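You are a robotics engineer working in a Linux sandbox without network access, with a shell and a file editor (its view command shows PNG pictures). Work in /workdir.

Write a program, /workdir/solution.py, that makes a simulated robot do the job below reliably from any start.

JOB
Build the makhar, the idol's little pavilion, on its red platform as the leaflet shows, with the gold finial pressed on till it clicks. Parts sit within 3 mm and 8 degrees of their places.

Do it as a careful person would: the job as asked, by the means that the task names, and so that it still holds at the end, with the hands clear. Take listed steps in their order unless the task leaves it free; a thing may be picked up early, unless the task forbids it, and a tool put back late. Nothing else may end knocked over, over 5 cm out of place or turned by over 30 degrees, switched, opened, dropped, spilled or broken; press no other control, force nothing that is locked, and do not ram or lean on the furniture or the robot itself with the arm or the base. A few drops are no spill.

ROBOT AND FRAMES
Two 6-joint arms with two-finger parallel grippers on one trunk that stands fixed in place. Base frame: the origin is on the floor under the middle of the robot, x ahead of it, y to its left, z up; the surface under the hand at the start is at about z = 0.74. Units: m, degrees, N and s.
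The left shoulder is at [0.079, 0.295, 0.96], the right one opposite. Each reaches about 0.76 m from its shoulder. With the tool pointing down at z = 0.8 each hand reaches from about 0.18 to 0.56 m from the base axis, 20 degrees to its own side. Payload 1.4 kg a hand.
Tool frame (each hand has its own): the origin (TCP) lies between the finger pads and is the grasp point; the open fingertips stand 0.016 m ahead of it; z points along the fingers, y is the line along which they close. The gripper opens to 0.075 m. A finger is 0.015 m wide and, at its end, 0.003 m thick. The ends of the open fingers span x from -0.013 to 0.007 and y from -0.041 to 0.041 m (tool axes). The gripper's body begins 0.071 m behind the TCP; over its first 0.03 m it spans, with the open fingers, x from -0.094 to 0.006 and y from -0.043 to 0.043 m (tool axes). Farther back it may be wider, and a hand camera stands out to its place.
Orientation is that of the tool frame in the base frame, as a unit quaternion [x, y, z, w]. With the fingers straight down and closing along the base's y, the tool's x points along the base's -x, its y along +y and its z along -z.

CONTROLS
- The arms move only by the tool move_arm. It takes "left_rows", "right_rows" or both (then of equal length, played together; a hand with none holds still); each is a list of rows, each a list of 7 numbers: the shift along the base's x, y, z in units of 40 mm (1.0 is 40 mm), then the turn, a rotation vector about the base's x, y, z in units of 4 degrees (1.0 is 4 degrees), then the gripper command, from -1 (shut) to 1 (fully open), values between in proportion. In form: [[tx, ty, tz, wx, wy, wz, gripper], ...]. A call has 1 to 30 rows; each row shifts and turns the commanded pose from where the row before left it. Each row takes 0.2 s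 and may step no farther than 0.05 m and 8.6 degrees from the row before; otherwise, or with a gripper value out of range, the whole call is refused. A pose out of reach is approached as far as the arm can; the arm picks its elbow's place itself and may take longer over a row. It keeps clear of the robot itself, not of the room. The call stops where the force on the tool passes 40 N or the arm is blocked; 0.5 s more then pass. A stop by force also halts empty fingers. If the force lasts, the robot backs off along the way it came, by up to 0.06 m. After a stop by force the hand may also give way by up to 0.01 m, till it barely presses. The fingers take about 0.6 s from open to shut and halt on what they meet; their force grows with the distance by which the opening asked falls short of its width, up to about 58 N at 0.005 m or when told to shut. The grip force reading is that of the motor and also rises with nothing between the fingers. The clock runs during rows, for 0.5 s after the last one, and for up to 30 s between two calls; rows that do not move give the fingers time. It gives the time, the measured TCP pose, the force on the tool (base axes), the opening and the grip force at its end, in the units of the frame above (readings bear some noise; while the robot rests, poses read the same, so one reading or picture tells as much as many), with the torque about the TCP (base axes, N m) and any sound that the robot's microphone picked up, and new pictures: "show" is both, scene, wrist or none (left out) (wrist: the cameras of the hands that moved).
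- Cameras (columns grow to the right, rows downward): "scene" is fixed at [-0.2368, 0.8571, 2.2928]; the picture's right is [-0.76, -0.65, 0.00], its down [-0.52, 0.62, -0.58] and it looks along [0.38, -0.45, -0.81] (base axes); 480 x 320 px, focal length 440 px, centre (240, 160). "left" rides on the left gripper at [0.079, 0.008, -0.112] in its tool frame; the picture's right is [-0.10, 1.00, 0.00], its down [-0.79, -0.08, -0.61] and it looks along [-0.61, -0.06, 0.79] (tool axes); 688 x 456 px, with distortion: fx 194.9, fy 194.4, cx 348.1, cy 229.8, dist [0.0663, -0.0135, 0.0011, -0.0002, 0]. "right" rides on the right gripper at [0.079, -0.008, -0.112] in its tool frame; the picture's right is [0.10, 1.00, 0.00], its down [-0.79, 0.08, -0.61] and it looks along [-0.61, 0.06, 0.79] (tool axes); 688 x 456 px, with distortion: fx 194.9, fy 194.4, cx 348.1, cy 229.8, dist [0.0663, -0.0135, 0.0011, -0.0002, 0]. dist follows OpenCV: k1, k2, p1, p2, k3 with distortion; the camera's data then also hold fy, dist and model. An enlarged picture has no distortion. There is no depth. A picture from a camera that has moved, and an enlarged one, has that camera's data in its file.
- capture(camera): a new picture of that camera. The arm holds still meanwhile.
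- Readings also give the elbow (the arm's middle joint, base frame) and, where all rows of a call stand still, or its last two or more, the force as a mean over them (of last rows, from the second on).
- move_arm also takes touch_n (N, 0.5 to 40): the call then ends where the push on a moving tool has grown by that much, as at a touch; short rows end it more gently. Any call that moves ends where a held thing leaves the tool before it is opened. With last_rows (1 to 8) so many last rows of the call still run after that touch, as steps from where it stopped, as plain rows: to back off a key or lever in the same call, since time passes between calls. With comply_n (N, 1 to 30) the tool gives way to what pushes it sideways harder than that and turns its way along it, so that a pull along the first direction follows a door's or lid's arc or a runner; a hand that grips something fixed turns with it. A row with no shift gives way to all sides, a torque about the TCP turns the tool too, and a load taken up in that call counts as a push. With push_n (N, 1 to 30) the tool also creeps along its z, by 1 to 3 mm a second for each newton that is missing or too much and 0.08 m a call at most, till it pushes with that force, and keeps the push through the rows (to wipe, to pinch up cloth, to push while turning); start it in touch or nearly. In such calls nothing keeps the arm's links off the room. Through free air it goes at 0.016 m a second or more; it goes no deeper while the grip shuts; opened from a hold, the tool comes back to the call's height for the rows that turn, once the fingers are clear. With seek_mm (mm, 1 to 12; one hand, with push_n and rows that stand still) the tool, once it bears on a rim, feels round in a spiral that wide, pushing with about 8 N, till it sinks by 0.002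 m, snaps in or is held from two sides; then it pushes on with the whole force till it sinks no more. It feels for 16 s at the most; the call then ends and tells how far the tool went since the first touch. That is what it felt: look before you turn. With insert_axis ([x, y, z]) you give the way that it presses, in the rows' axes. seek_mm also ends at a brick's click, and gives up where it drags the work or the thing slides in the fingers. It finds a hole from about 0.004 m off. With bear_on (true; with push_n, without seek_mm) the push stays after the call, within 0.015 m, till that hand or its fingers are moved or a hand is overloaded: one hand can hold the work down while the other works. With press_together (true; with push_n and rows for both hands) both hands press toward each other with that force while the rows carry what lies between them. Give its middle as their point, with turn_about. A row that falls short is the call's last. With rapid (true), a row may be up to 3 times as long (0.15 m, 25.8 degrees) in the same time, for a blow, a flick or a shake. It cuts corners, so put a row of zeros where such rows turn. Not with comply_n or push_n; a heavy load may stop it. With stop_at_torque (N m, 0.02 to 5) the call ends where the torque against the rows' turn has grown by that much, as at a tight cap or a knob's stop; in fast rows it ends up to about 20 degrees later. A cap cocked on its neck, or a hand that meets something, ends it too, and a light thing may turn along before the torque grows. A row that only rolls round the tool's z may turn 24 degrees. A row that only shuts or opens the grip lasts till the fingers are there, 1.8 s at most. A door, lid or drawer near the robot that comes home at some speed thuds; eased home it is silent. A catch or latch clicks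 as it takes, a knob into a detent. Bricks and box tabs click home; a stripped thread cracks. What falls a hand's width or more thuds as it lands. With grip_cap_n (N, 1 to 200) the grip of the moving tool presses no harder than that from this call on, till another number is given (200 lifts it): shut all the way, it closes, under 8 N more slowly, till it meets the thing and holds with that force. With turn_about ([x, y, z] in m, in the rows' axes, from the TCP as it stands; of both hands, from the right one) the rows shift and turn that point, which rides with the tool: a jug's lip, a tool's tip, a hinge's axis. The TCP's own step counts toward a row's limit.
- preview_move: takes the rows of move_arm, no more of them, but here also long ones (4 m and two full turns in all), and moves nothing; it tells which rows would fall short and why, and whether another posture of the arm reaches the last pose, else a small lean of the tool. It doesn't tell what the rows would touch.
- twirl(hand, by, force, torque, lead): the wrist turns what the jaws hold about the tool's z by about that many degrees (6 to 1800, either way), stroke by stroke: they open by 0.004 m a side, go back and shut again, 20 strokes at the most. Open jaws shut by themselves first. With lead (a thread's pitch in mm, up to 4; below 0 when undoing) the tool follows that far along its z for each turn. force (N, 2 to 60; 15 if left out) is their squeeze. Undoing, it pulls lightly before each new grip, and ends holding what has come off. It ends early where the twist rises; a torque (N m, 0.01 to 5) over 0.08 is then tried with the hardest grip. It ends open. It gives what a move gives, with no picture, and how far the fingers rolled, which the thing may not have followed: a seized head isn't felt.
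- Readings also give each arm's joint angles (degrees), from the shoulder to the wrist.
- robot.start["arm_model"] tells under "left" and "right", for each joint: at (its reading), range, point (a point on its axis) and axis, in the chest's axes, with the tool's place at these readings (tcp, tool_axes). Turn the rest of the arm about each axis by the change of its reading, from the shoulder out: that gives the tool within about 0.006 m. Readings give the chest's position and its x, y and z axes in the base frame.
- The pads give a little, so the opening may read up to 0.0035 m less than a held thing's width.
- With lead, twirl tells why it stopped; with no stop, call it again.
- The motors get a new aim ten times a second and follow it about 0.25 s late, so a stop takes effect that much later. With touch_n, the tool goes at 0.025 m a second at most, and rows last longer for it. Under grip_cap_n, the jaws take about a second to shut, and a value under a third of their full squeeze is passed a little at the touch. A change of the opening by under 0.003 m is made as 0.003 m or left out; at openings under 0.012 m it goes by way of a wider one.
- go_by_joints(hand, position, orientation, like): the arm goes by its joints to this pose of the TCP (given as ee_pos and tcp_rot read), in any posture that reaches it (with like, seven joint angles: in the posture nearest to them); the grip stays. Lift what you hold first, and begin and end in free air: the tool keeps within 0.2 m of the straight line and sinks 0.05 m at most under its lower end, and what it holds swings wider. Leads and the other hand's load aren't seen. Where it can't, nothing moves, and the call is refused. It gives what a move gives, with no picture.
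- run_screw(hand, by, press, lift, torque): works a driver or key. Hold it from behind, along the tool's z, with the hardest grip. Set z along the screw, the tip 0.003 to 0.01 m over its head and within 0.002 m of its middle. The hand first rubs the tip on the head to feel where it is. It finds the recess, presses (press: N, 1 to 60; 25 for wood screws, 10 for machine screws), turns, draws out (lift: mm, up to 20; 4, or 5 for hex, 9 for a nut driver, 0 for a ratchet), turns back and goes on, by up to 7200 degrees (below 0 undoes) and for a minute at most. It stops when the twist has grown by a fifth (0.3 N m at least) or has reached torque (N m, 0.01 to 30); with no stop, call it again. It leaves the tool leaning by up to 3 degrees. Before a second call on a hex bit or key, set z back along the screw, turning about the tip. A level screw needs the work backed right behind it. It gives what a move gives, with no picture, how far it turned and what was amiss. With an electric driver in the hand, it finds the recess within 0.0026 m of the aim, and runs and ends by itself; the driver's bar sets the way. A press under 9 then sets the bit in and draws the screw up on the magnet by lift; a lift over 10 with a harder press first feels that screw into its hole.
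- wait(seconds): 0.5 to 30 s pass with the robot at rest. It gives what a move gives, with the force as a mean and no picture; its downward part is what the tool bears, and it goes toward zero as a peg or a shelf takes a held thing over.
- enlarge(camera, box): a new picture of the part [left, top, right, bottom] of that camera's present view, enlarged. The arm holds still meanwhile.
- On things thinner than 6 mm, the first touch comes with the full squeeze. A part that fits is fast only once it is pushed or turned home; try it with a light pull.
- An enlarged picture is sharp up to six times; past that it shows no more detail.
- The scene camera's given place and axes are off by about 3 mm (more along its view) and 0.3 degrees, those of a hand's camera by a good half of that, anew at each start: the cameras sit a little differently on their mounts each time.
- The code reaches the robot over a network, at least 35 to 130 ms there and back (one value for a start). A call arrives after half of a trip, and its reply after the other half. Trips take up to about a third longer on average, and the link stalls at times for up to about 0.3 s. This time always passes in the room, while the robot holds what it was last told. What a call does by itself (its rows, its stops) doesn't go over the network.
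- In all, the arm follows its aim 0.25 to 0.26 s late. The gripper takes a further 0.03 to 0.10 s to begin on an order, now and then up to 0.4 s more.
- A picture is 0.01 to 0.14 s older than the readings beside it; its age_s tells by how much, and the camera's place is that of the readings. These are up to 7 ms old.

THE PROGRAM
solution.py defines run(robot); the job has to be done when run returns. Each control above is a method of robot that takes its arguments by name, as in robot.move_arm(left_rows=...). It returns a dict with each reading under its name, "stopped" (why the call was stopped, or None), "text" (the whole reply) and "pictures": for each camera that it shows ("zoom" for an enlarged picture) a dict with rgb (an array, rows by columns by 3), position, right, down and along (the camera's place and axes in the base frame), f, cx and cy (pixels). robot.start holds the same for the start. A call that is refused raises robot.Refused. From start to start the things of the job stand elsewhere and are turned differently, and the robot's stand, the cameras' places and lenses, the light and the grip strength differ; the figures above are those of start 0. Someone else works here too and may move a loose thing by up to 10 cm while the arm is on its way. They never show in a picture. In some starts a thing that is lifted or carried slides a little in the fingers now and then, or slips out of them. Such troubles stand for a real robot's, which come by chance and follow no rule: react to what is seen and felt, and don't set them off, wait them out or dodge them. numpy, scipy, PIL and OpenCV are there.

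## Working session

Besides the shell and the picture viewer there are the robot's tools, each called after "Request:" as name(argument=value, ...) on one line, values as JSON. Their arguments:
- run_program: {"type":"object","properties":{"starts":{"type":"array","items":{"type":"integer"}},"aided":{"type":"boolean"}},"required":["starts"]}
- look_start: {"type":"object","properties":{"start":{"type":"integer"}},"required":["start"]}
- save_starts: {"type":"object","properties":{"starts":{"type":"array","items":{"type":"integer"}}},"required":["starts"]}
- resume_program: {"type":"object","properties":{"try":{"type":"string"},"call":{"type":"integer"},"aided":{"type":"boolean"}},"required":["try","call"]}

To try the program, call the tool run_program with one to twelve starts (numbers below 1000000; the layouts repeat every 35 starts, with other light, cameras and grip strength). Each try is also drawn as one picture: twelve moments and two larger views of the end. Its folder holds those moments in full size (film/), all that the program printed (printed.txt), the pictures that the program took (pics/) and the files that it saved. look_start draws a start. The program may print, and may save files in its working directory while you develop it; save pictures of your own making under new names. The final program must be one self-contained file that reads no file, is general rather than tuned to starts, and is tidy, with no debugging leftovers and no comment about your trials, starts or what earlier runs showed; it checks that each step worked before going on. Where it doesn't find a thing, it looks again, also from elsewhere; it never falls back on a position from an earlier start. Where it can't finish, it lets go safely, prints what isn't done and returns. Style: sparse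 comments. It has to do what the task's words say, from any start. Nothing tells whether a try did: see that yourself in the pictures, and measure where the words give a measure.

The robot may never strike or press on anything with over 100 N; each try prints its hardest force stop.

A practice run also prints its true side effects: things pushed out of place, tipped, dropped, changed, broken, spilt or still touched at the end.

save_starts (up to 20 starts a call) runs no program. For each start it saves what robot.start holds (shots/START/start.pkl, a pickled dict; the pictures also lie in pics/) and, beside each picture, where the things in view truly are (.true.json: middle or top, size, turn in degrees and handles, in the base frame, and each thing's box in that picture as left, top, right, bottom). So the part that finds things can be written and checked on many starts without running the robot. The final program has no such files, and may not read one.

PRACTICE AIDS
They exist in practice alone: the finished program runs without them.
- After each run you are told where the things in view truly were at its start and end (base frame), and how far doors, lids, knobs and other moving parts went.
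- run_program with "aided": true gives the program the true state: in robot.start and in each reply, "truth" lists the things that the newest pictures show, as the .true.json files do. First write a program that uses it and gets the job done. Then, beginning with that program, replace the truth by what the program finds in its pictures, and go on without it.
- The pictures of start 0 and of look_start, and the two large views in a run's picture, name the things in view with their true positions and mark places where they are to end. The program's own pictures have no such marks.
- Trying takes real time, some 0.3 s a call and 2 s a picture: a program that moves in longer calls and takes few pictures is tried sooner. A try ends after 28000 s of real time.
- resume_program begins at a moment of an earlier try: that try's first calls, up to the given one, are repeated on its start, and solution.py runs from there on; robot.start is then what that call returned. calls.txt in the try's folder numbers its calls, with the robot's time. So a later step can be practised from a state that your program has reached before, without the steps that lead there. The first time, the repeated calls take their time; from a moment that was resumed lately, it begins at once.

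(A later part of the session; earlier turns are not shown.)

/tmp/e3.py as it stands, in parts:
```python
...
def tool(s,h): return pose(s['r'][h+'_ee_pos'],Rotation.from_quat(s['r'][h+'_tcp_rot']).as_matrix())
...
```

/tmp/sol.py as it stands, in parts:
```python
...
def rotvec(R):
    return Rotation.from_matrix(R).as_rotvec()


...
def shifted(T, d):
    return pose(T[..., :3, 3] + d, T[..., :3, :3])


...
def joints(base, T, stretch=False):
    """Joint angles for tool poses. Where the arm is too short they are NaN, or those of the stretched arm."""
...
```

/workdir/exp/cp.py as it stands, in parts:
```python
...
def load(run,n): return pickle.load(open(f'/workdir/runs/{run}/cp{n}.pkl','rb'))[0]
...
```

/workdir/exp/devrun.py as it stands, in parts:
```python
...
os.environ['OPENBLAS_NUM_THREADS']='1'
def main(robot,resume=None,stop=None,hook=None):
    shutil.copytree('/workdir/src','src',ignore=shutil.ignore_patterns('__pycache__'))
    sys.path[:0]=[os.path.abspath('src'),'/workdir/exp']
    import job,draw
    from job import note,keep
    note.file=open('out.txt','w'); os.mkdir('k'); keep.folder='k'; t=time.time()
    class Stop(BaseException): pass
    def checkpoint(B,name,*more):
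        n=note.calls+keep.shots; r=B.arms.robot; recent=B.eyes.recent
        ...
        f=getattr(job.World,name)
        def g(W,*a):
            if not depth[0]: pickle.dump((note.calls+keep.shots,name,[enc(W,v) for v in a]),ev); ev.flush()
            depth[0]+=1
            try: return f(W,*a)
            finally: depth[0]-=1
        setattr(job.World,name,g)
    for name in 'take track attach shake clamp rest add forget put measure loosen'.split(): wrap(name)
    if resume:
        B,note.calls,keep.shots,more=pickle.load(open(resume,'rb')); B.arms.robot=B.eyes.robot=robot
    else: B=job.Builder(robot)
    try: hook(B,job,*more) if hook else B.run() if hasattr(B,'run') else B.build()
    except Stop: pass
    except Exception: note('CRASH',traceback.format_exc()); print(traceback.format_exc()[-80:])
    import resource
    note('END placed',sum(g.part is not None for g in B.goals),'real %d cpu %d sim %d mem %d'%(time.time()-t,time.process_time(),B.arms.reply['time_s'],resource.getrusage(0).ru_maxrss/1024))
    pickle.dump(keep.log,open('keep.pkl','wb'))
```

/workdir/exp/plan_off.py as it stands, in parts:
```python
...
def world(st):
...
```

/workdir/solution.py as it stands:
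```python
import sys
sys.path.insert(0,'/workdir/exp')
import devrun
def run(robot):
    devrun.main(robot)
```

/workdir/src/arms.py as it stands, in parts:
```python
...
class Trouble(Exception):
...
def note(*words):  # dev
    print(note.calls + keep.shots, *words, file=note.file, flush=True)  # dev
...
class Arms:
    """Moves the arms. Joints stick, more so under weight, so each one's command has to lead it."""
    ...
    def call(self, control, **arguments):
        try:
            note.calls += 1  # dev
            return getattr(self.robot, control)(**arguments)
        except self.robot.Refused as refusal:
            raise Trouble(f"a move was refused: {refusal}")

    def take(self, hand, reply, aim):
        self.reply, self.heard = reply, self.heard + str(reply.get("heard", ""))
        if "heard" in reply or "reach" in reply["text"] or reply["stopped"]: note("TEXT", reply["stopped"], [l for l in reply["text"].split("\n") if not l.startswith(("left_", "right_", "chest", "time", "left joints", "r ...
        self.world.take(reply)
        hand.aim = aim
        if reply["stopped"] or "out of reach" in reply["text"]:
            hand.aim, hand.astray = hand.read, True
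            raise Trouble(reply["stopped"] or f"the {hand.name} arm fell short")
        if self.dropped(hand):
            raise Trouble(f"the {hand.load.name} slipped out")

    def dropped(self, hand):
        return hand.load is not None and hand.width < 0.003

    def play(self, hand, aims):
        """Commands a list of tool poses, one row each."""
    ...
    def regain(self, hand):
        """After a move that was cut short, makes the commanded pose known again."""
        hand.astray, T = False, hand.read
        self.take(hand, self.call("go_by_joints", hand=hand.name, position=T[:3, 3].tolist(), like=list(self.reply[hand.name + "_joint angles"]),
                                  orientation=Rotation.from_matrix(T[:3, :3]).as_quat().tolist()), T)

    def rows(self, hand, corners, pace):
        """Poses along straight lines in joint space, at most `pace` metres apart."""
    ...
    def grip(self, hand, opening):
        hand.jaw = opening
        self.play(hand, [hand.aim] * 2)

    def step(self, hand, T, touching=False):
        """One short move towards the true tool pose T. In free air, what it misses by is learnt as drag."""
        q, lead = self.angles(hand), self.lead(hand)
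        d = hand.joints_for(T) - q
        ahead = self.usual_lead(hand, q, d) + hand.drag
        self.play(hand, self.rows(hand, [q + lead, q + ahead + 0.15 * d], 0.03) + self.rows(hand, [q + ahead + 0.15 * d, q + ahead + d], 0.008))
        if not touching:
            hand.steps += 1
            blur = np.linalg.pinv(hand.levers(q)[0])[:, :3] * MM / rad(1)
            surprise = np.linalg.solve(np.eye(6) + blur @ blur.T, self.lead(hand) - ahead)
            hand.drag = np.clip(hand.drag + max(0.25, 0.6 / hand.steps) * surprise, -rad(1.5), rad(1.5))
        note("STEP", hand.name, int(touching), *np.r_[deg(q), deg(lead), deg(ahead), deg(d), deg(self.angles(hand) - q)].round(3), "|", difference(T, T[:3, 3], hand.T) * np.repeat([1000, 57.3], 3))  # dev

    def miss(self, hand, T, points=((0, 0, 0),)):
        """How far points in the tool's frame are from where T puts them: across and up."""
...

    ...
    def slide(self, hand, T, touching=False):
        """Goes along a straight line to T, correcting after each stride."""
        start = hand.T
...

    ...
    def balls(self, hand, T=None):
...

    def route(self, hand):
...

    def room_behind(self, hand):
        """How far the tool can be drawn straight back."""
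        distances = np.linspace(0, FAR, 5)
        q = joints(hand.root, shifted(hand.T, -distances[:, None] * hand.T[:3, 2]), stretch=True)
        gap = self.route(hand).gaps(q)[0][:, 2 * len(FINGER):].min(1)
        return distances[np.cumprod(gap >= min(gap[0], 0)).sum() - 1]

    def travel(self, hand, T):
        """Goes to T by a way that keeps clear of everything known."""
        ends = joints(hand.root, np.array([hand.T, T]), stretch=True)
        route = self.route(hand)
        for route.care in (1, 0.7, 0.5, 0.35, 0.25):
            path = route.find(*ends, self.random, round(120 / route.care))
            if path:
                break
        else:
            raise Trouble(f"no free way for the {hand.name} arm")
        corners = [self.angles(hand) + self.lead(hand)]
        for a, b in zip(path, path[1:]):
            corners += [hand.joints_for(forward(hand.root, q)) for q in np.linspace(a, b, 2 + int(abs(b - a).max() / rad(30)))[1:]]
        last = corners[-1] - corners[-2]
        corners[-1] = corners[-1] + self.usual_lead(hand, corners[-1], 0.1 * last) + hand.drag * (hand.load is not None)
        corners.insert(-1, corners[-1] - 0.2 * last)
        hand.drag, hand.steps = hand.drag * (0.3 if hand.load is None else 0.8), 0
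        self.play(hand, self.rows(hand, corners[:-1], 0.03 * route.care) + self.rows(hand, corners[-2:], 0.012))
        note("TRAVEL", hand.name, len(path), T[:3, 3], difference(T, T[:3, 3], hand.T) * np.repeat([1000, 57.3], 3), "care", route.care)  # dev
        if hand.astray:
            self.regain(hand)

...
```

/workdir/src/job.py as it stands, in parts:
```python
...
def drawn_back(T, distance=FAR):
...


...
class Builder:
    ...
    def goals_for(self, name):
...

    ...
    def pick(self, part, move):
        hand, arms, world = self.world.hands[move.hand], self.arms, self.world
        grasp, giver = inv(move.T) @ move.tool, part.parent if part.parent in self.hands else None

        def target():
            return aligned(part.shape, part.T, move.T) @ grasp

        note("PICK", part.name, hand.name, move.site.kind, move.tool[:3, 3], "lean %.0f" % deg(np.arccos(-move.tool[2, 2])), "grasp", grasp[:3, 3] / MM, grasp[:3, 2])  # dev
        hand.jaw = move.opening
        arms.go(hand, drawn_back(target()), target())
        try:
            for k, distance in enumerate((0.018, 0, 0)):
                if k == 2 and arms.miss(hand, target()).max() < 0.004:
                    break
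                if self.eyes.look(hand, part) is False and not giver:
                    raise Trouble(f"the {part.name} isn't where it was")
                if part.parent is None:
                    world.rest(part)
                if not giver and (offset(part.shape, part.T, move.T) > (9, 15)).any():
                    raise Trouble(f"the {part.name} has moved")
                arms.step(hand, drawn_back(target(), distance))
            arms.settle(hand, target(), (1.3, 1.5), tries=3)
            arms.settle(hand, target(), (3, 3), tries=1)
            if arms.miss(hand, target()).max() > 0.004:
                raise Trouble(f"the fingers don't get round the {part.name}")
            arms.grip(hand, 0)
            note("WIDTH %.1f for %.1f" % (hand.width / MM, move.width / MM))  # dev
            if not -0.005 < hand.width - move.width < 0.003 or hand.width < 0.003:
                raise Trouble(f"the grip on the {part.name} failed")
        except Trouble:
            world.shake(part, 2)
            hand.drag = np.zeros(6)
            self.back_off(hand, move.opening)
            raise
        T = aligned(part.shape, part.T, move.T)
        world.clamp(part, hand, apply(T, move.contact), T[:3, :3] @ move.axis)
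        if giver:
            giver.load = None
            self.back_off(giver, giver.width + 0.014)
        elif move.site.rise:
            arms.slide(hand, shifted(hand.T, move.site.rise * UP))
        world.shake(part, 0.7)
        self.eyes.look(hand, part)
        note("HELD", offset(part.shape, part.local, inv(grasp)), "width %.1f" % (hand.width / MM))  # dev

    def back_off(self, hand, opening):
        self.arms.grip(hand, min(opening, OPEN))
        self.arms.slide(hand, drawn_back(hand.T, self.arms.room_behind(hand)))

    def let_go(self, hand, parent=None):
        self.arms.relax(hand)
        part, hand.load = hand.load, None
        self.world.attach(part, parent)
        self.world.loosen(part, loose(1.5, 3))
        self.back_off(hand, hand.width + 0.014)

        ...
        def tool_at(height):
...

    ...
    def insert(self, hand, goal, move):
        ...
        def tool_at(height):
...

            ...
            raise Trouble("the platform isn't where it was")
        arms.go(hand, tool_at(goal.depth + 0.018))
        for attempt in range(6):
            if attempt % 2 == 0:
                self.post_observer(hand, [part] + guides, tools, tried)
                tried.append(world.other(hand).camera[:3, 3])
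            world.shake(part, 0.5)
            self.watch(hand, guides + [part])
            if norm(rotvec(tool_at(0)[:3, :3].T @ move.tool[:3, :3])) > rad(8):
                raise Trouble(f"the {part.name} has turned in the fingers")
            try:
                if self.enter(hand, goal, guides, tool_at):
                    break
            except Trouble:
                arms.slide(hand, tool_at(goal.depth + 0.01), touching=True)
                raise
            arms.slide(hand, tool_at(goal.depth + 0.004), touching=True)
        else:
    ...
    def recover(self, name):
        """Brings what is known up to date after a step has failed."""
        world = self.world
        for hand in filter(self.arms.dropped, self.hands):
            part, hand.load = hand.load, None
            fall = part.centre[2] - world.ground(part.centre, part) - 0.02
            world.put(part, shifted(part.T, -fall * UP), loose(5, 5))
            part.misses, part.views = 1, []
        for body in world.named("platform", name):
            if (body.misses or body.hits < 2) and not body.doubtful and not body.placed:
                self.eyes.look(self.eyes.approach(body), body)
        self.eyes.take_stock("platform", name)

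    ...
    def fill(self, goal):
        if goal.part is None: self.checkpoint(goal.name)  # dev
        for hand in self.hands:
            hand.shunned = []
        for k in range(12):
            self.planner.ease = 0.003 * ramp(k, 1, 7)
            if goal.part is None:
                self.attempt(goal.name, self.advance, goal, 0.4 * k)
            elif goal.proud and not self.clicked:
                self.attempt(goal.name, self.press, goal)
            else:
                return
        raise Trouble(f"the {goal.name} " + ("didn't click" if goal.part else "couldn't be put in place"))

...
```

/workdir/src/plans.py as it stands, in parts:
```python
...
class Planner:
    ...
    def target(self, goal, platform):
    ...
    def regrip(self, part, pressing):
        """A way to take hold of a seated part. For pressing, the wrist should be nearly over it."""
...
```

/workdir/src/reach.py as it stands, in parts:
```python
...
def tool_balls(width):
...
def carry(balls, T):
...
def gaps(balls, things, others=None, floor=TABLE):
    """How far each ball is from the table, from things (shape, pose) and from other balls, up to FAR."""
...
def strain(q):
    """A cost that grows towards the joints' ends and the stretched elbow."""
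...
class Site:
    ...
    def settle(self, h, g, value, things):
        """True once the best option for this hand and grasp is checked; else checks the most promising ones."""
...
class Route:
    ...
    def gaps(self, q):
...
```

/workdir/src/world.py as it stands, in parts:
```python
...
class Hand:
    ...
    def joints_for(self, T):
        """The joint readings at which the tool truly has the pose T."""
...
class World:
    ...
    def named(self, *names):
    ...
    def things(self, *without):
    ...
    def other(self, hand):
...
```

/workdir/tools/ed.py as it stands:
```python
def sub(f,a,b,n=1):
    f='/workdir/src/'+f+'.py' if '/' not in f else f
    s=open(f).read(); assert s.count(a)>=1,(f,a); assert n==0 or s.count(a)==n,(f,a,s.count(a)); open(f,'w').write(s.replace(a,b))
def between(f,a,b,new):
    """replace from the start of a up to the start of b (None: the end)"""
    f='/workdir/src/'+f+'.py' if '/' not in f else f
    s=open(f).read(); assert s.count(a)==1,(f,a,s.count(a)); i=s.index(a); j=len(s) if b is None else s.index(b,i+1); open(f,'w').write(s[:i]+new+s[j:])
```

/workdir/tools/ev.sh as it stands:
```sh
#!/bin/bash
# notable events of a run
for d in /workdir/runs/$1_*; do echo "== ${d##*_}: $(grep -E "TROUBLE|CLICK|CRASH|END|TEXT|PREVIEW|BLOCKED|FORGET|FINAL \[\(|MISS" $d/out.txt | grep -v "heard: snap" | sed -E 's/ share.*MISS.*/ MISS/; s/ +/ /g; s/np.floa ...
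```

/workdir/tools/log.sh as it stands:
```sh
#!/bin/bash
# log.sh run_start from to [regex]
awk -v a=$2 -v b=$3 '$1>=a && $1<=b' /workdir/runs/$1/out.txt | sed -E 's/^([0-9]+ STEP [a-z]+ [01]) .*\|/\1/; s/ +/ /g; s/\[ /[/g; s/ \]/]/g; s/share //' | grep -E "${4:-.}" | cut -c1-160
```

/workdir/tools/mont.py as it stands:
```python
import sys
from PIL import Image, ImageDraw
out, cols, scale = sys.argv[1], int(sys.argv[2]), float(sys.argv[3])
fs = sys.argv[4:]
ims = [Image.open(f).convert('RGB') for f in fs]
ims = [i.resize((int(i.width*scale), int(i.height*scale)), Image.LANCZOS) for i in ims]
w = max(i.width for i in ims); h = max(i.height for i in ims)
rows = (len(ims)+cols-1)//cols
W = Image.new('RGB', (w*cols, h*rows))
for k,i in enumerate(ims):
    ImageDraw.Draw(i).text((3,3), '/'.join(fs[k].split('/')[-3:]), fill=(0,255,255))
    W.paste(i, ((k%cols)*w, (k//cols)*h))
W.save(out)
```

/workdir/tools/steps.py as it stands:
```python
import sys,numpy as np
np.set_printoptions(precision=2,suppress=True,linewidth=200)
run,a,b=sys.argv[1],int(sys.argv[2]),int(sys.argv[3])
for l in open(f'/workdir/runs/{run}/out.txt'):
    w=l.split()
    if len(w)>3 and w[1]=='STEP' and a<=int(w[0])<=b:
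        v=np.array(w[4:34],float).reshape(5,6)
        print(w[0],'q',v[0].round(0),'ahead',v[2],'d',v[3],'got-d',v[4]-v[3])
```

View /tmp/a.png

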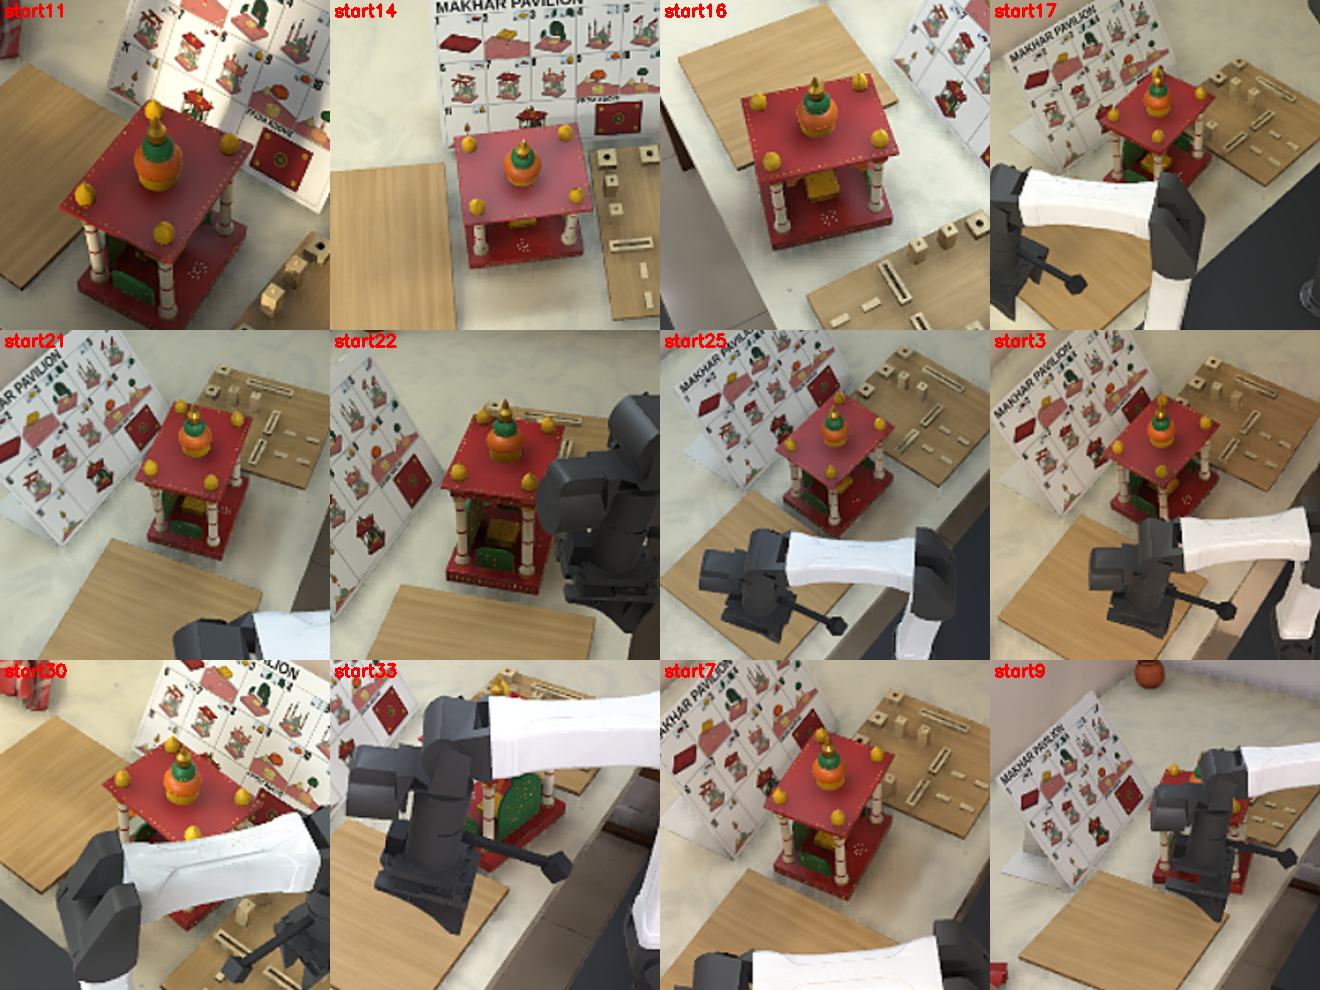

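```bash
cd /workdir; tools/log.sh 022_start7 706 770 "HOVER|ENTRY|BLOCKED|TROUBLE|SEATED|PLACED|BEAR|LOOK.*arch|INSERT" | cut -c1-110 | head -30; echo; tools/log.sh 022_start7 1040 1260 "HOVER|ENTRY|TROUBLE|SEATED|PLACED|LOOK.*green|INSERT|HELD|PICK|DOWN" | cut -c1-120 | head -50; tools/log.sh 022_start7 1340 1400 "FINAL|back panel|END"
```

```text
706 LOOK left arch 0.84 n 142 q 0.83 s 2 [-0.39 1.2 0.37 0.2 -0.11 0.1] #296
711 HOVER [-2.8 -0.92 0. 0.29 -0.95 0.] sd [3.95 0.51 0.42]
715 BEAR right 2 [-0.61 -2.44 -1.66 -0.24 -1.87 -0.04] [0.1, 0.7, 6.1] w 21.1
715 ENTRY [-0.14 -2.5 -4.75 -0.24 -1.87 -0.04]
718 BEAR right 2.5 [0.01 3.01 1.16 1.89 -1.85 0.07] [0.9, 0.6, 5.8] w 21.1
720 BEAR right 5 [-0.98 3.19 0.11 1.62 -1.48 0.15] [-4.8, -1.1, 4.1] w 21.1
720 BLOCKED 23.7 of 33.0
722 LOOK right arch 0.83 n 77 q 0.95 s 24 [0.31 -2.66 -5.15 -5.99 -0.09 0.2] 3 #297
725 LOOK left arch 0.88 n 152 q 0.84 s 15 [-2.36 1.39 4.09 -2.43 0.05 0.12] #300
725 TROUBLE the arch has turned in the fingers
725 INSERT arch right [0. -0.06 0.19] lean 23 [16.35 22.74 91.4 60.27 22.6 103.08]
728 LOOK right arch 0.81 n 83 q 0.99 s 0 [0.01 0.44 -0.3 -0.22 -0.1 -0.04] #302
731 LOOK left arch 0.87 n 126 q 0.77 s 2 [-2.46 1.72 -0.57 -0.04 -0.2 0.4] #305
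731 HOVER [0.13 -0.59 4.79 -0.59 -0.24 -0.33] sd [3.99 0.62 0.49]
732 ENTRY [0.16 3.07 -16.48 1. -0.4 -0.38]
735 BEAR right 2.5 [-1.87 6.26 1.11 3.26 -0.39 -0.29] [1.6, -0.8, 5.4] w 21.1
737 BEAR right 5 [-2.09 5.91 0.46 3.11 -0.25 -0.18] [-1.0, -0.3, 6.7] w 21.1
737 BLOCKED 9.5 of 33.0
740 LOOK right arch 0.81 n 83 q 0.91 s 0 [-0.03 0.11 0.15 0.03 -0.04 -0.09] #306
743 LOOK left arch 0.86 n 147 q 0.79 s 9 [0.56 -0.42 2.4 -0.2 -0.52 -0.11] #309
749 LOOK right arch 0.81 n 83 q 0.88 s 0 [0. 0. -0.01 -0.07 -0.02 -0.03] #310
752 LOOK left arch 0.86 n 157 q 0.79 s 12 [0.46 1.09 -0.98 0.31 -0.33 0.18] #313
757 HOVER [-3.94 -1.78 -10.81 -0.29 0.37 -0.21] sd [4.11 0.66 0.71]
758 ENTRY [-3.76 0.58 -14.75 0.51 0.29 -0.13]
761 BEAR right 2.5 [-1.48 6.09 1.27 3.07 -0.77 0.01] [2.9, -0.7, 5.5] w 21.1
763 BEAR right 5 [-3.22 -1.54 -10.4 -0.25 -0.52 -0.17] [-0.7, -0.3, 2.7] w 21.1
764 SEATED [0.24 1.55 0.05 0.83 -1.42 -0.16]
769 LOOK right arch 0.93 n 84 q 0.92 s 8 [1.2 -3.79 -0.46 -1.02 3.34 1.39] #314

1041 PLACED orange dome [1.4 0.11] [-1.3 -0.5 0.09 -0.06 0.1 -0.] 0
1041 PICK green dome right rest [0.31 0.24 0.77] lean 37 grasp [-7.24 0. 17.94] [0.61 0. -0.79]
1046 LOOK right green dome 1.00 n 142 q 0.82 s 2 [-0.29 1.11 -0.41 -0.62 0.13 0.] #401
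1048 LOOK right green dome 1.00 n 119 q 0.47 s 8 [1.36 -0.62 -0.21 -0.36 -0.01 0.] MISS #402
1056 LOOK right green dome 0.83 n 97 q 0.60 s 1 [0.02 -0.03 0.27 -2.27 0.82 0.02] #403
1056 HELD [2.2 2.74] width 36.0
1056 INSERT green dome right [0. 0. 0.25] lean 40 [22.42 17.78 82.32 44.33 20.24 -25.07]
1064 LOOK right green dome 0.85 n 97 q 0.59 s 1 [-0.2 -0.26 0.03 1.37 -0.91 -0.01] #405
1066 LOOK left green dome 0.69 n 76 q 0.83 s 14 [0.03 -0.36 0.28 3.5 1.95 0.07] 0.4 #407
1073 LOOK right green dome 0.82 n 98 q 0.60 s 7 [-0.01 -0.13 -0.13 -2.81 0.57 0.02] #409
1075 LOOK left green dome 0.67 n 73 q 0.85 s 12 [0.46 0.5 -0.24 3.08 1.14 -0.06] #411
1080 HOVER [2.27 1.51 0.35 0.42 -0.65 0.04] sd [0.39 0.4 0.39]
1093 ENTRY [1.43 2.31 -0.38 0.78 -1.28 0.3]
1096 LOOK right green dome 0.83 n 99 q 0.61 s 3 [0.11 0.1 -0.08 -2.45 0.21 -0.03] #413
1098 LOOK left green dome 0.68 n 79 q 0.79 s 7 [0.44 0.58 -0.86 0.99 -1.64 0.03] #415
1103 HOVER [1.92 1.75 0.21 0.68 -0.77 0.19] sd [0.41 0.42 0.41]
1116 ENTRY [1.74 1.78 -0.54 0.94 -1.06 0.19]
1119 LOOK right green dome 0.82 n 98 q 0.61 s 1 [-0.03 -0.08 0.11 -1.51 0.29 -0.01] #417
1121 LOOK left green dome 0.68 n 77 q 0.82 s 5 [0.05 -0.24 0.2 1.44 -1.84 0.01] #419
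1126 HOVER [2.02 2.27 0.41 0.67 -0.45 0.35] sd [0.38 0.4 0.37]
1139 ENTRY [2.51 1.72 -0.62 0.89 -1.36 0.11]
1142 LOOK right green dome 0.82 n 97 q 0.62 s 1 [-0.02 0.02 -0.04 -1.38 0.57 -0.01] #421
1144 LOOK left green dome 0.65 n 77 q 0.81 s 4 [0.03 -0.22 0.08 1.35 -1.65 0.01] #423
1149 HOVER [2.16 1.46 0.85 0.49 -0.94 0.17] sd [0.33 0.34 0.32]
1162 ENTRY [2.37 1.27 -0.35 0.7 -1.12 0.1]
1167 LOOK right green dome 0.82 n 98 q 0.62 s 1 [0.01 0.08 -0.04 -1.1 0.61 -0.01] #425
1169 LOOK left green dome 0.73 n 95 q 0.90 s 9 [0.14 -1.23 -0.35 2.94 -1.5 0.03] #427
1174 HOVER [3.67 2.03 0.08 0.65 -0.88 0.19] sd [0.42 0.46 0.42]
1187 ENTRY [2.9 1.09 -0.4 0.72 -1.34 0.11]
1190 LOOK right green dome 0.82 n 98 q 0.61 s 1 [0.03 0.13 -0.07 -1.29 0.83 -0.01] #429
1192 LOOK left green dome 0.75 n 101 q 0.90 s 8 [-0.24 -1.34 -0.43 2.6 -1.52 0.02] #431
1197 HOVER [1.78 0.79 0.4 0.41 -0.69 0.04] sd [0.4 0.45 0.39]
1210 ENTRY [2. 1.32 -0.57 0.72 -1.34 0.15]
1211 TROUBLE the green dome won't go in
1211 INSERT green dome right [0. 0. 0.25] lean 40 [33.96 20.58 77.8 49.47 -24.32 33.38]
1216 LOOK right green dome 0.82 n 98 q 0.80 s 1 [0.22 0.01 -0.08 -0.1 1.41 -0.02] #433
1218 LOOK left green dome 0.61 n 71 q 0.84 s 5 [0.62 -0.16 -0.17 0.44 -2.17 0.03] #435
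1223 HOVER [-3.25 -1.97 -10.44 -0.32 0.24 0.12] sd [0.49 0.47 0.46]
1224 ENTRY [-3.5 -3. -24.48 -0.58 0.67 -0.16]
1226 SEATED [1. -0.82 -1.13 0.68 -1.98 -0.12]
1231 LOOK right green dome 0.93 n 108 q 0.86 s 6 [0.43 -0.18 0.63 -1.8 7.45 0.13] #436
1232 LOOK left green dome 0.88 n 118 q 0.92 s 9 [-0.67 -1.04 -1.05 1.78 -2.49 -0.1] #437
1232 PLACED green dome [1.32 1.71] [-0.81 -1.04 0.12 -1.39 1. -0.01] 0
1232 PICK finial left rest [0.37 0.09 0.77] lean 30 grasp [-9.54 0. 18.47] [0.87 0. -0.5]
1246 HELD [0.83 0.77] width 20.4
1246 INSERT finial left [0. 0. 0.27] lean 59 [-44.29 21.25 84.9 14.48 2.97 -2.4]
1353 LOOK left back panel 0.46 n 62 q 0.45 s 0 [0.31 0.17 -0.15 0.03 0.05 0.11] MISS #469
1362 FINAL [('back panel', 1, array([0.56, 0.36]))]
1365 LOOK left back panel 0.69 n 97 q 0.84 s 3 [0.5 0.34 0.28 0.21 -0.17 0.13] #483
1365 FINAL []
1367 END placed 20 real 4388 cpu 62 sim 1406 mem 147
```

```bash
cd /workdir; tools/log.sh 022_start25 560 640 "HOVER|ENTRY|BLOCKED|TROUBLE|SEATED|PLACED|LOOK.*(arch|pillar)|INSERT|HELD|PICK" | cut -c1-110 | head -40; echo; tools/log.sh 022_start33 296 318 | cut -c1-120; grep -h HELD runs/02[012]_*/out.txt | sed -E 's/[][]/ /g' | awk '$3>4||$4>5' | head -20
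```

```text
569 LOOK right arch 0.95 n 113 q 0.75 s 2 [0.08 -0.64 -0.13 -0.03 -0.11 -0.19] #250
570 LOOK left pillar 0.72 n 210 q 0.83 s 4 [0.83 0.67 0.88 -0.22 -0.36 -0.] #251
570 LOOK left pillar 0.84 n 262 q 0.83 s 2 [0.2 0.21 -0.32 -0.22 -0.11 -0.] #252
571 LOOK left arch 0.91 n 163 q 0.80 s 26 [-5.5 2.44 5.7 4.04 -0.48 0.78] 6 #253
576 LOOK right pillar 0.21 n 69 q 0.75 s 10 [5.14 3.66 2.51 0.92 -0.09 0.] 1.5 #254
577 LOOK right arch 0.55 n 34 q 0.93 s 4 [1.29 -1.22 1.45 0.02 0.07 -0.52] #255
578 LOOK left pillar 0.79 n 198 q 0.83 s 10 [0.65 -1.95 0.97 -0.25 -0.15 -0.] #256
578 LOOK left pillar 0.78 n 264 q 0.82 s 7 [-2.45 -4.61 -2.22 -0.37 0.32 0.] 0.8 #257
579 LOOK left arch 0.84 n 152 q 0.84 s 5 [-1.88 -0.1 -0.2 0.01 0.04 -0.14] #258
584 HOVER [-4.39 -3.23 -10.98 -0.96 1.76 -0.01] sd [4.29 0.68 0.62]
591 ENTRY [-1.48 -1.77 1.39 -0.64 -0.12 -0.36]
591 BLOCKED 34.4 of 33.0
593 LOOK right pillar 0.21 n 66 q 0.86 s 9 [-0.86 1.11 -2.05 0.56 0.53 -0.] #259
594 LOOK right arch 0.53 n 79 q 0.88 s 31 [0.37 -0.01 3.36 -0.03 -0.05 -0.63] 0.8 #260
595 LOOK left pillar 0.76 n 207 q 0.78 s 7 [0.31 1.38 -0.13 0.04 -0.27 0.] #261
595 LOOK left pillar 0.83 n 264 q 0.80 s 2 [-0.32 -0.26 -0.21 -0.04 -0.14 0.] #262
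596 LOOK left arch 0.78 n 149 q 0.84 s 3 [-1.77 0.6 -1.64 -1.57 -0.4 -0.07] 0.8 #263
600 HOVER [-1.04 0.98 3.16 0.14 0.18 0.13] sd [4.09 0.75 0.72]
607 ENTRY [-0.55 -0.53 3.26 -0.23 -0.17 -0.08]
607 BLOCKED 36.3 of 33.0
609 LOOK right pillar 0.22 n 89 q 0.63 s 10 [-3.38 -0.34 -4.41 1.81 1.03 -0.01] MISS #264
610 LOOK right arch 0.27 n 59 q 0.91 s 6 [0.25 -0.03 0.41 0.98 -0. -0.35] #265
611 LOOK left pillar 0.74 n 200 q 0.86 s 4 [0.41 0.43 0.59 0.06 -0.36 -0.] #266
612 LOOK left pillar 0.79 n 262 q 0.83 s 1 [0.08 0.12 0.13 -0.1 -0.17 0.] #267
613 LOOK left arch 0.78 n 142 q 0.85 s 37 [-0.03 0.76 4.05 -0.55 -0.64 0.11] 0.8 #268
618 HOVER [-0.31 0.2 2.41 -0.07 0.03 -0.02] sd [4.15 0.82 0.8]
620 ENTRY [-5.14 -2.74 -9.24 -1.37 2.5 -0.11]
630 SEATED [-1.18 -1.51 2.01 -0.14 0.14 -0.2]
635 LOOK right arch 0.33 n 142 q 0.16 s 13 [0.61 -2.8 -3.08 5.78 0.38 0.92] MISS #269
637 LOOK left arch 0.82 n 146 q 0.79 s 8 [-2.31 2.93 -3.63 0.73 0.64 1.25] #271
638 LOOK left pillar 0.76 n 199 q 0.85 s 1 [0.21 -0.42 0.09 -0.06 0.07 -0.] #273
638 LOOK left pillar 0.74 n 230 q 0.81 s 1 [-0.18 -0.15 0.07 -0.17 -0.13 0.] #274
639 LOOK left arch 0.80 n 146 q 0.79 s 0 [-0.29 0.22 0.04 0. -0.07 0.05] #275

296 TRAVEL left 3 [0.39 0.03 0.89] [-0.18 -0.28 2.32 0.04 -0.25 0.38] care 1
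297 LOOK left back panel 0.92 n 31 q 0.96 s 2 [3.62 -0.57 -0.16 0.77 4.04 -0.02] #163
298 STEP left 0 [1.07 -4.02 21.66 -0.29 -2.06 -0.57]
299 LOOK left back panel 0.92 n 33 q 0.99 s 6 [4.75 -0.55 -1.42 0.86 5.25 0.07] #164
301 STEP left 0 [-4.86 -5.92 38.97 -0.98 -2.01 -0.22]
302 LOOK left back panel 0.68 n 31 q 0.89 s 4 [0.43 -0.04 -2.08 0.3 0.49 -0.14] #165
304 STEP left 0 [-5.26 -5.79 39.19 -1.28 -2.06 -0.54]
306 STEP left 0 [-5.59 -4.85 38.66 -1.52 -1.79 -0.5]
308 STEP left 0 [-4.7 -4.8 38.74 -2.04 -1.46 -0.52]
310 STEP left 0 [-4.3 -4.34 38.67 -1.84 -1.38 -0.52]
312 STEP left 0 [-4.68 -3.83 38.42 -1.87 -1.38 -0.54]
315 STEP left 0 [8.33 -8.71 -0.86 -2.38 -2.42 -0.06]
316 STEP left 0 [34.37 -32.65 -6.4 -8.19 -8.43 -0.18]
316 TROUBLE the fingers don't get round the back panel
316 CHECKPOINT pillar real 436 cpu 19 sim 237
316 PLAN pillar [0.1, 0.1, 0.1, 0.1]
316 PICK pillar right rest [0.66 -0.15 0.87] lean 60 grasp [-4.96 -0. 95.4] [0.87 0. -0.5]
318 TRAVEL left 2 [0.26 0.44 1.03] [-0.07 0.36 0.78 0.02 -0.01 -0.31] care 1
638 HELD   1.79 11.24  width 21.1
228 HELD   7.31 10.62  width 5.6
662 HELD  4.51 1.04  width 20.9
403 HELD  4.33 0.71  width 19.7
619 HELD  4.18 1.68  width 21.0
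859 HELD   6.41 22.1   width 10.9
246 HELD  5.31 0.92  width 5.1
475 HELD  4.09 0.44  width 19.8
256 HELD  4.24 0.54  width 5.1
383 HELD  9.5  0.54  width 15.5
646 HELD  2.42 7.14  width 21.5
624 HELD  24.37  2.1   width 22.1
301 HELD  13.06  3.32  width 15.4
553 HELD  2.97 7.41  width 21.1
```

```bash
cd /workdir; tools/log.sh 022_start33 280 296 "PICK|PLACED|LEAN|TRAVEL|LOOK"| cut -c1-140; python tools/steps.py 022_start33 298 316; tools/log.sh 022_start25 545 569 "PICK|HELD|INSERT|OBS|TRAVEL|PLAN"| cut -c1-140;  python tools/steps.py 022_start25 571 600; python tools/mont.py /tmp/a.png 3 0.6 runs/022_start33/k/{163,164,165}.jpg runs/022_start25/k/{253,263,268}.jpg
```

```text
280 LOOK right platform 0.60 n 300 q 0.93 s 2 [0.08 0.54 0.44 -0.02 0.2 -0.] #155
280 LOOK right back panel 0.67 n 43 q 0.75 s 0 [0.02 0. -0.07 -0.12 -0.01 -0.] #156
281 LOOK left platform 0.72 n 300 q 0.87 s 1 [0.03 -0.07 -0.19 0.03 -0.09 0.01] #157
282 LOOK left back panel 0.38 n 55 q 0.83 s 2 [0.23 0.01 0.38 -0.54 0.36 -0.16] #158
289 LOOK right platform 0.67 n 300 q 0.86 s 1 [0.46 -0.2 0.31 -0.03 0.07 -0.07] #159
290 LOOK right back panel 0.91 n 50 q 0.78 s 1 [-2.97 0.8 -0.58 -0.12 -3.72 -0.2] #160
291 LOOK left platform 0.70 n 300 q 0.87 s 0 [-0.08 -0.01 -0.15 0.05 -0.06 -0.01] #161
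292 LOOK left back panel 0.46 n 72 q 0.84 s 0 [-0.07 0.51 -0.36 -0.15 0.26 0.01] #162
292 PLACED back panel [0.87 4.08] [-0.54 -0.66 -0.16 -4.08 0. -0.07] 0
292 LEAN [0.87 4.08]
292 PICK back panel left rest [0.4 0.04 0.85] lean 9 grasp [-2.19 -0. 94.34] [-0.13 0. -0.99]
294 TRAVEL right 2 [0.26 -0.44 1.03] [0.76 0.54 0.92 0.07 -0.26 0.24] care 1
296 TRAVEL left 3 [0.39 0.03 0.89] [-0.18 -0.28 2.32 0.04 -0.25 0.38] care 1
298 q [-48.  43.  66.  68.   7.  50.] ahead [ 0.25  0.79 -0.58  0.51 -0.57  0.38] d [ 1.77  5.95 -5.08  2.23 -2.36  2.28] got-d [-0.47 -1.62 -2.03  2.01  1.09 -0.21]
301 q [-47.  47.  59.  72.   6.  52.] ahead [ 0.53  1.89  0.39 -0.53 -1.23  0.49] d [ 2.43  9.37 -7.74  4.13 -3.9   2.27] got-d [-1.09 -3.38 -2.93  4.21  0.58 -0.98]
304 q [-45.  53.  48.  81.   3.  54.] ahead [ 0.84  2.37  1.94 -2.06 -1.37  0.77] d [ 1.28  4.4   1.23 -3.02 -0.85  1.26] got-d [-1.08 -4.01 -1.84  3.49  0.43 -0.64]
306 q [-45.  54.  48.  81.   2.  54.] ahead [ 1.1   2.37  1.94 -2.06 -1.45  0.91] d [ 1.08  4.02  1.82 -3.47 -0.43  0.64] got-d [-0.91 -4.39 -1.25  3.07  0.08 -0.45]
308 q [-45.  53.  48.  81.   2.  54.] ahead [ 1.32  2.37  1.94 -2.06 -1.31  1.01] d [ 0.91  4.32  1.2  -3.17 -0.08  0.46] got-d [-0.63 -4.26 -1.38  3.32 -0.48 -0.09]
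310 q [-45.  53.  48.  81.   1.  55.] ahead [ 1.47  2.37  1.94 -2.06 -0.32  0.93] d [ 0.63  4.3   1.38 -3.19  0.48  0.09] got-d [-0.58 -3.98 -1.87  3.58 -0.34 -0.05]
312 q [-45.  54.  48.  81.   1.  55.] ahead [ 1.61  2.37  1.94 -2.06 -0.25  0.87] d [ 0.58  4.    1.87 -3.58  0.39  0.05] got-d [-0.57 -4.33 -1.33  3.15 -0.41 -0.03]
315 q [-45.  54.  48.  81.   1.  55.] ahead [-0.17  0.85 -0.61  0.56 -0.03 -0.25] d [-0.09  1.58 -7.46  5.89 -0.   -0.09] got-d [-0.17 -0.68  0.99 -3.53 -0.05 -0.06]
316 q [-45.  54.  41.  83.   1.  55.] ahead [-0.07  0.94 -0.62  1.3  -0.05 -0.17] d [ -0.04   4.44 -12.62   4.51  -0.01  -0.05] got-d [-0.   -1.15  2.34 -6.17  0.08  0.06]
547 PLAN arch [2.9, 5.1]
547 PICK arch right rest [0.5 -0.24 0.81] lean 60 grasp [-10.39 0. 12.] [0.87 -0. -0.5]
549 TRAVEL left 2 [0.26 0.44 1.03] [0.33 -0.66 1.42 0.18 -0.08 0.12] care 1
551 TRAVEL right 3 [0.5 -0.28 0.83] [-3.09 1.77 0.4 0.14 0.57 0.21] care 1
559 HELD [2.86 1.07] width 21.2
559 INSERT arch right [0. 0.06 0.19] lean 59 [22.01 54.38 47.31 44.75 52.01 -50.21]
559 OBSERVER [0.41 0.14 0.98]
561 TRAVEL left 2 [0.41 0.14 0.98] [0.86 1.78 2.78 -0.13 0.03 0.58] care 1
564 TRAVEL left 2 [0.26 0.44 1.03] [0.67 -0.69 0.95 -0.23 -0.15 -0.23] care 1
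566 TRAVEL right 4 [0.54 0.02 0.99] [2.66 -2.03 3.24 0.01 -0.4 -0.6] care 1
566 OBSERVER [0.41 0.14 0.98]
568 TRAVEL left 2 [0.41 0.14 0.98] [0.06 2.52 1.13 -0.04 -0.15 0.45] care 1
572 q [ 23.  58.  28.  62.  50. -50.] ahead [ 0.36  1.19 -0.95  0.76 -0.58 -0.5 ] d [  0.99   6.95 -11.59   7.58  -3.35  -1.42] got-d [-0.08  0.58  1.96  0.65 -0.33  0.08]
573 q [ 24.  66.  18.  71.  46. -51.] ahead [ 0.31 -1.62 -1.56 -1.12  0.8  -0.45] d [ 0.09 -0.57 -1.96 -0.61  0.33 -0.11] got-d [-0.05 -1.87  0.8  -1.48  0.17 -0.18]
574 q [ 24.  63.  17.  69.  47. -51.] ahead [ 0.29  0.89 -1.29  0.28  0.38  0.18] d [ 0.05  1.81 -0.8   1.43  0.02  0.19] got-d [-0.02 -2.11  5.01 -2.86  0.04  0.07]
575 q [ 24.  63.  21.  67.  47. -51.] ahead [ 0.25  0.82 -1.34  0.36 -0.12 -0.36] d [ 0.02  2.14 -5.01  2.87 -0.05 -0.06] got-d [-0.04 -1.13  2.82 -1.52  0.04 -0.4 ]
580 q [ 24.  64.  19.  68.  47. -51.] ahead [ 0.37  0.76 -1.36  0.38  0.47  0.24] d [ 0.14  1.27 -2.82  1.43  0.04  0.13] got-d [ 0.01 -2.08  3.75 -1.98 -0.04  0.12]
581 q [ 24.  63.  20.  68.  47. -51.] ahead [ 0.12  0.83 -1.36  0.4   0.57 -0.33] d [-0.01  2.08 -3.75  1.99  0.08 -0.1 ] got-d [-0.02 -1.83  4.13 -2.09  0.2  -0.09]
582 q [ 24.  64.  20.  68.  47. -51.] ahead [ 0.06  0.8  -1.41  0.42 -0.38  0.2 ] d [-0.04  1.82 -4.13  2.08 -0.2   0.09] got-d [-0.02  0.01  0.22  0.07 -0.13 -0.28]
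583 q [ 24.  65.  17.  70.  47. -52.] ahead [ 0.27 -0.6  -1.31 -0.6  -0.03  0.35] d [ 0.02 -0.01 -0.22 -0.06 -0.02  0.28] got-d [ 0.07 -2.48  0.   -1.77  0.07  0.02]
584 q [ 24.  63.  16.  68.  47. -51.] ahead [ 0.12  1.22 -0.51  0.65 -0.23  0.11] d [-0.01  2.47  0.    1.77 -0.08  0.02] got-d [-0.19  1.26  0.    0.9  -0.19 -0.26]
585 q [ 24.  67.  16.  71.  47. -52.] ahead [ 0.39 -1.27 -0.14 -0.74  0.65  0.41] d [ 0.08 -2.34  4.3  -4.15  0.13  0.25] got-d [ 0.1  -2.31  2.82 -2.01 -0.09  0.09]
586 q [ 24.  62.  23.  65.  47. -51.] ahead [ 0.07  1.01 -1.25  0.52  0.6  -0.14] d [-0.06  3.47 -7.12  5.16  0.09 -0.06] got-d [-0.05 -2.31  3.09 -2.1   0.06  0.01]
589 q [ 24.  63.  21.  69.  46. -51.] ahead [ 0.35  1.   -1.24  0.47  0.76  0.29] d [ 0.05  2.84 -4.7   0.64  0.42  0.06] got-d [ 0.07 -1.    1.13 -0.17  0.2   0.1 ]
592 q [ 24.  63.  21.  68.  46. -51.] ahead [ 0.05  1.   -1.24  0.51  0.79 -0.16] d [-0.08  2.28 -4.73  2.37  0.78 -0.08] got-d [ 0.01 -2.06  5.2  -2.6   0.1   0.06]
597 q [ 24.  63.  22.  67.  47. -51.] ahead [-0.03  0.07 -0.21 -0.73  0.81 -0.02] d [-0.44  0.01  0.3  -1.33  1.84 -0.02] got-d [ 0.2  -0.78  1.24 -1.12  0.3  -0.03]
598 q [ 23.  62.  23.  65.  49. -51.] ahead [-0.07  0.97 -1.19  0.59 -0.43  0.19] d [-0.38  0.62 -0.96  1.   -0.32  0.02] got-d [ 0.29 -1.25  2.73 -1.64  0.12  0.14]
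599 q [ 23.  62.  25.  64.  49. -51.] ahead [-0.13  1.   -1.25  0.68 -0.41 -0.23] d [-0.29  1.14 -2.53  1.57 -0.18 -0.16] got-d [ 0.15 -0.35  0.36 -0.46  0.08  0.02]
600 q [ 23.  63.  23.  65.  49. -51.] ahead [-0.14  0.91 -1.08  0.69 -0.44 -0.14] d [-0.15  0.28 -0.14  0.4  -0.2  -0.05] got-d [ 0.08 -0.56  1.3  -0.76  0.19  0.09]
```

View /tmp/a.png

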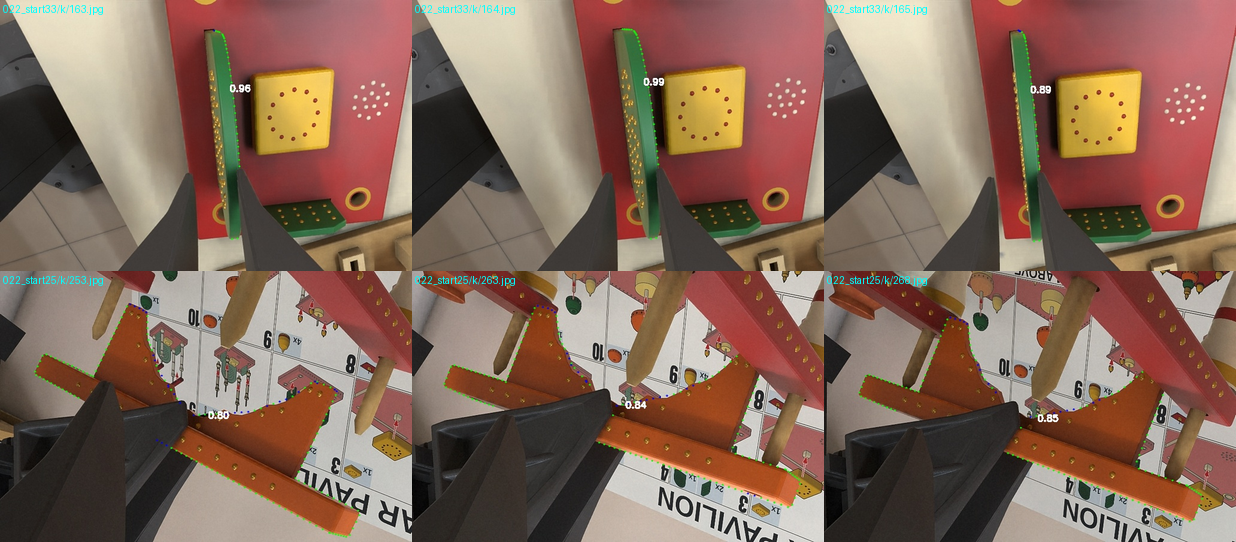

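```bash
cd /workdir
cat > /tmp/e.py <<'EOF'
import sys; sys.path.insert(0,'/workdir/tools')
from ed import *
between('arms','    def room_behind(self','    def travel(self','''    def stand_off(self, hand, T, part):
        """How far to keep back from the tool pose T: clear of the part that is held there, if there is room."""
        distances = np.arange(8) * 0.01
        tools = shifted(T, -distances[:, None] * T[:3, 2])
        q = joints(hand.root, tools, stretch=True)
        gap = self.route(hand).gaps(q)[0][:, 2 * len(FINGER):].min(1)
        near = gaps(carry(tool_balls(0.0), tools), [(part.shape, part.T)], floor=0).min(1) < 0.024
        farther = (distances <= FAR) | near & (gap > 0.008) & (strain(q) < np.inf)
        return distances[np.cumprod(farther & (gap >= min(gap[0], 0))).sum() - 1]

    def roomy(self, hand, T, part, opening):
        """An opening of the fingers at T that is wider than the given one, as far as there is room."""
        openings = np.minimum(opening + np.array([0, 0.008, 0.016]), OPEN)
        tools = shifted(T, -np.linspace(0, FAR, 3)[:, None, None] * T[:3, 2])
        gap = gaps(carry(tool_balls(openings), tools), self.world.things(part), self.balls(self.world.other(hand))).min(0)
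        return openings[np.cumprod((gap > np.minimum(gap[0] - 0.3 * MM, 0.008)).all(1)).sum() - 1]

''')
sub('arms','''            hand.aim, hand.astray = hand.read, True
''','''            for each in self.world.hands.values() if reply["stopped"] else [hand]:
                each.aim, each.astray = each.read, True
''')
sub('arms','''        if self.dropped(hand):
            raise Trouble(f"the {hand.load.name} slipped out")''','''        for each in filter(self.dropped, self.world.hands.values()):
            raise Trouble(f"the {each.load.name} slipped out")''')
sub('arms','-rad(1.5), rad(1.5))','-rad(2.5), rad(2.5))')
sub('arms','''        hand.astray, T = False, hand.read
''','''        hand.astray, hand.drag, T = False, np.zeros(6), hand.read
''')
sub('job','''        hand.jaw = move.opening
        arms.go(hand, drawn_back(target()), target())
''','''        hand.jaw = arms.roomy(hand, target(), part, move.opening)
        arms.go(hand, drawn_back(target(), max(FAR, arms.stand_off(hand, target(), part))), target())
''')
sub('job','''            arms.settle(hand, target(), (1.3, 1.5), tries=3)
            arms.settle(hand, target(), (3, 3), tries=1)
''','''            if arms.miss(hand, target()).max() < 0.008:
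                arms.settle(hand, target(), (1.3, 1.5), tries=3)
                arms.settle(hand, target(), (3, 3), tries=1)
''')
sub('job','self.back_off(hand, move.opening)','self.back_off(hand, part, move.opening)',2)
sub('job','self.back_off(giver, giver.width','self.back_off(giver, part, giver.width')
sub('job','self.back_off(hand, hand.width','self.back_off(hand, part, hand.width')
between('job','    def back_off(self','    def let_go','''    def back_off(self, hand, part, opening):
        self.arms.grip(hand, self.arms.roomy(hand, hand.T, part, opening))
        self.arms.slide(hand, drawn_back(hand.T, self.arms.stand_off(hand, hand.T, part)))

''')
sub('job','''"width %.1f" % (hand.width / MM))  # dev
''','''"width %.1f" % (hand.width / MM))  # dev
        if gaps(carry(tool_balls(hand.width), hand.T), [(part.shape, part.T)], floor=0).min() > 0.003:
            self.let_go(hand)
            raise Trouble(f"the {part.name} stayed behind")
''')
sub('job','''            if norm(rotvec(tool_at(0)[:3, :3].T @ move.tool[:3, :3])) > rad(8):
''','''            stretched = hand.joints_for(tool_at(goal.depth + 0.004))[2] < rad(20)
            if stretched or norm(rotvec(tool_at(0)[:3, :3].T @ move.tool[:3, :3])) > rad(8):
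''')
sub('job','''        for body in world.named("platform", name):
            if (body.misses''','''        for hand in self.hands:
            hand.astray |= abs(hand.drag).max() > rad(1.5)
        for body in world.named("platform", name):
            if (body.misses''')
# drop test
sub('/workdir/exp/devrun.py','hook=None):','hook=None,drops=None):')
sub('/workdir/exp/devrun.py','''    if resume:
''','''    if drops:
        drops=dict(drops); play=job.Arms.play
        def play2(A,hand,aims):
            n=hand.load and hand.load.name
            if n in drops and hand.jaw==0:
                drops[n]-=1
                if drops[n]<0:
                    del drops[n]; note('DROPTEST',n); rows=lambda w,k:{hand.name+'_rows':[[0]*6+[2*w/.075-1]]*k}
                    A.call('move_arm',**rows(hand.width+.008,3)); A.call('move_arm',**rows(0,3)); aims=[hand.aim]
            return play(A,hand,aims)
        job.Arms.play=play2
    if resume:
''')
EOF
python /tmp/e.py; cat > exp/sol_drop.py <<'EOF'
import sys,os
sys.path.insert(0,'/workdir/exp')
import devrun
def run(robot):
    s=int(os.getcwd().split('start')[-1])
    devrun.main(robot,drops={13:{'railing':2,'beam':2,'corner dome':2},18:{'pillar':2,'finial':2},23:{'seat':2,'back panel':2,'roof':2,'green dome':2},24:{'arch':3,'orange dome':3}}.get(s%35))
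EOF
cp exp/sol_drop.py solution.py; sed -i 's/TROUBLE|CLICK/DROPTEST|GAVE|TROUBLE|CLICK/' tools/ev.sh; python -c "
import sys; sys.path.insert(0,'exp')
from cp import *
B=load('022_start33',316); h=B.hands[0]; p=B.goals_for('back panel')[0].part; m=B.planner.regrip(p,False); h=B.world.hands[m.hand]
print(B.arms.stand_off(h,m.tool,p),B.arms.roomy(h,m.tool,p,m.opening),m.contact)"
```

```text
0.0 0.019 [0.    0.    0.088]
```

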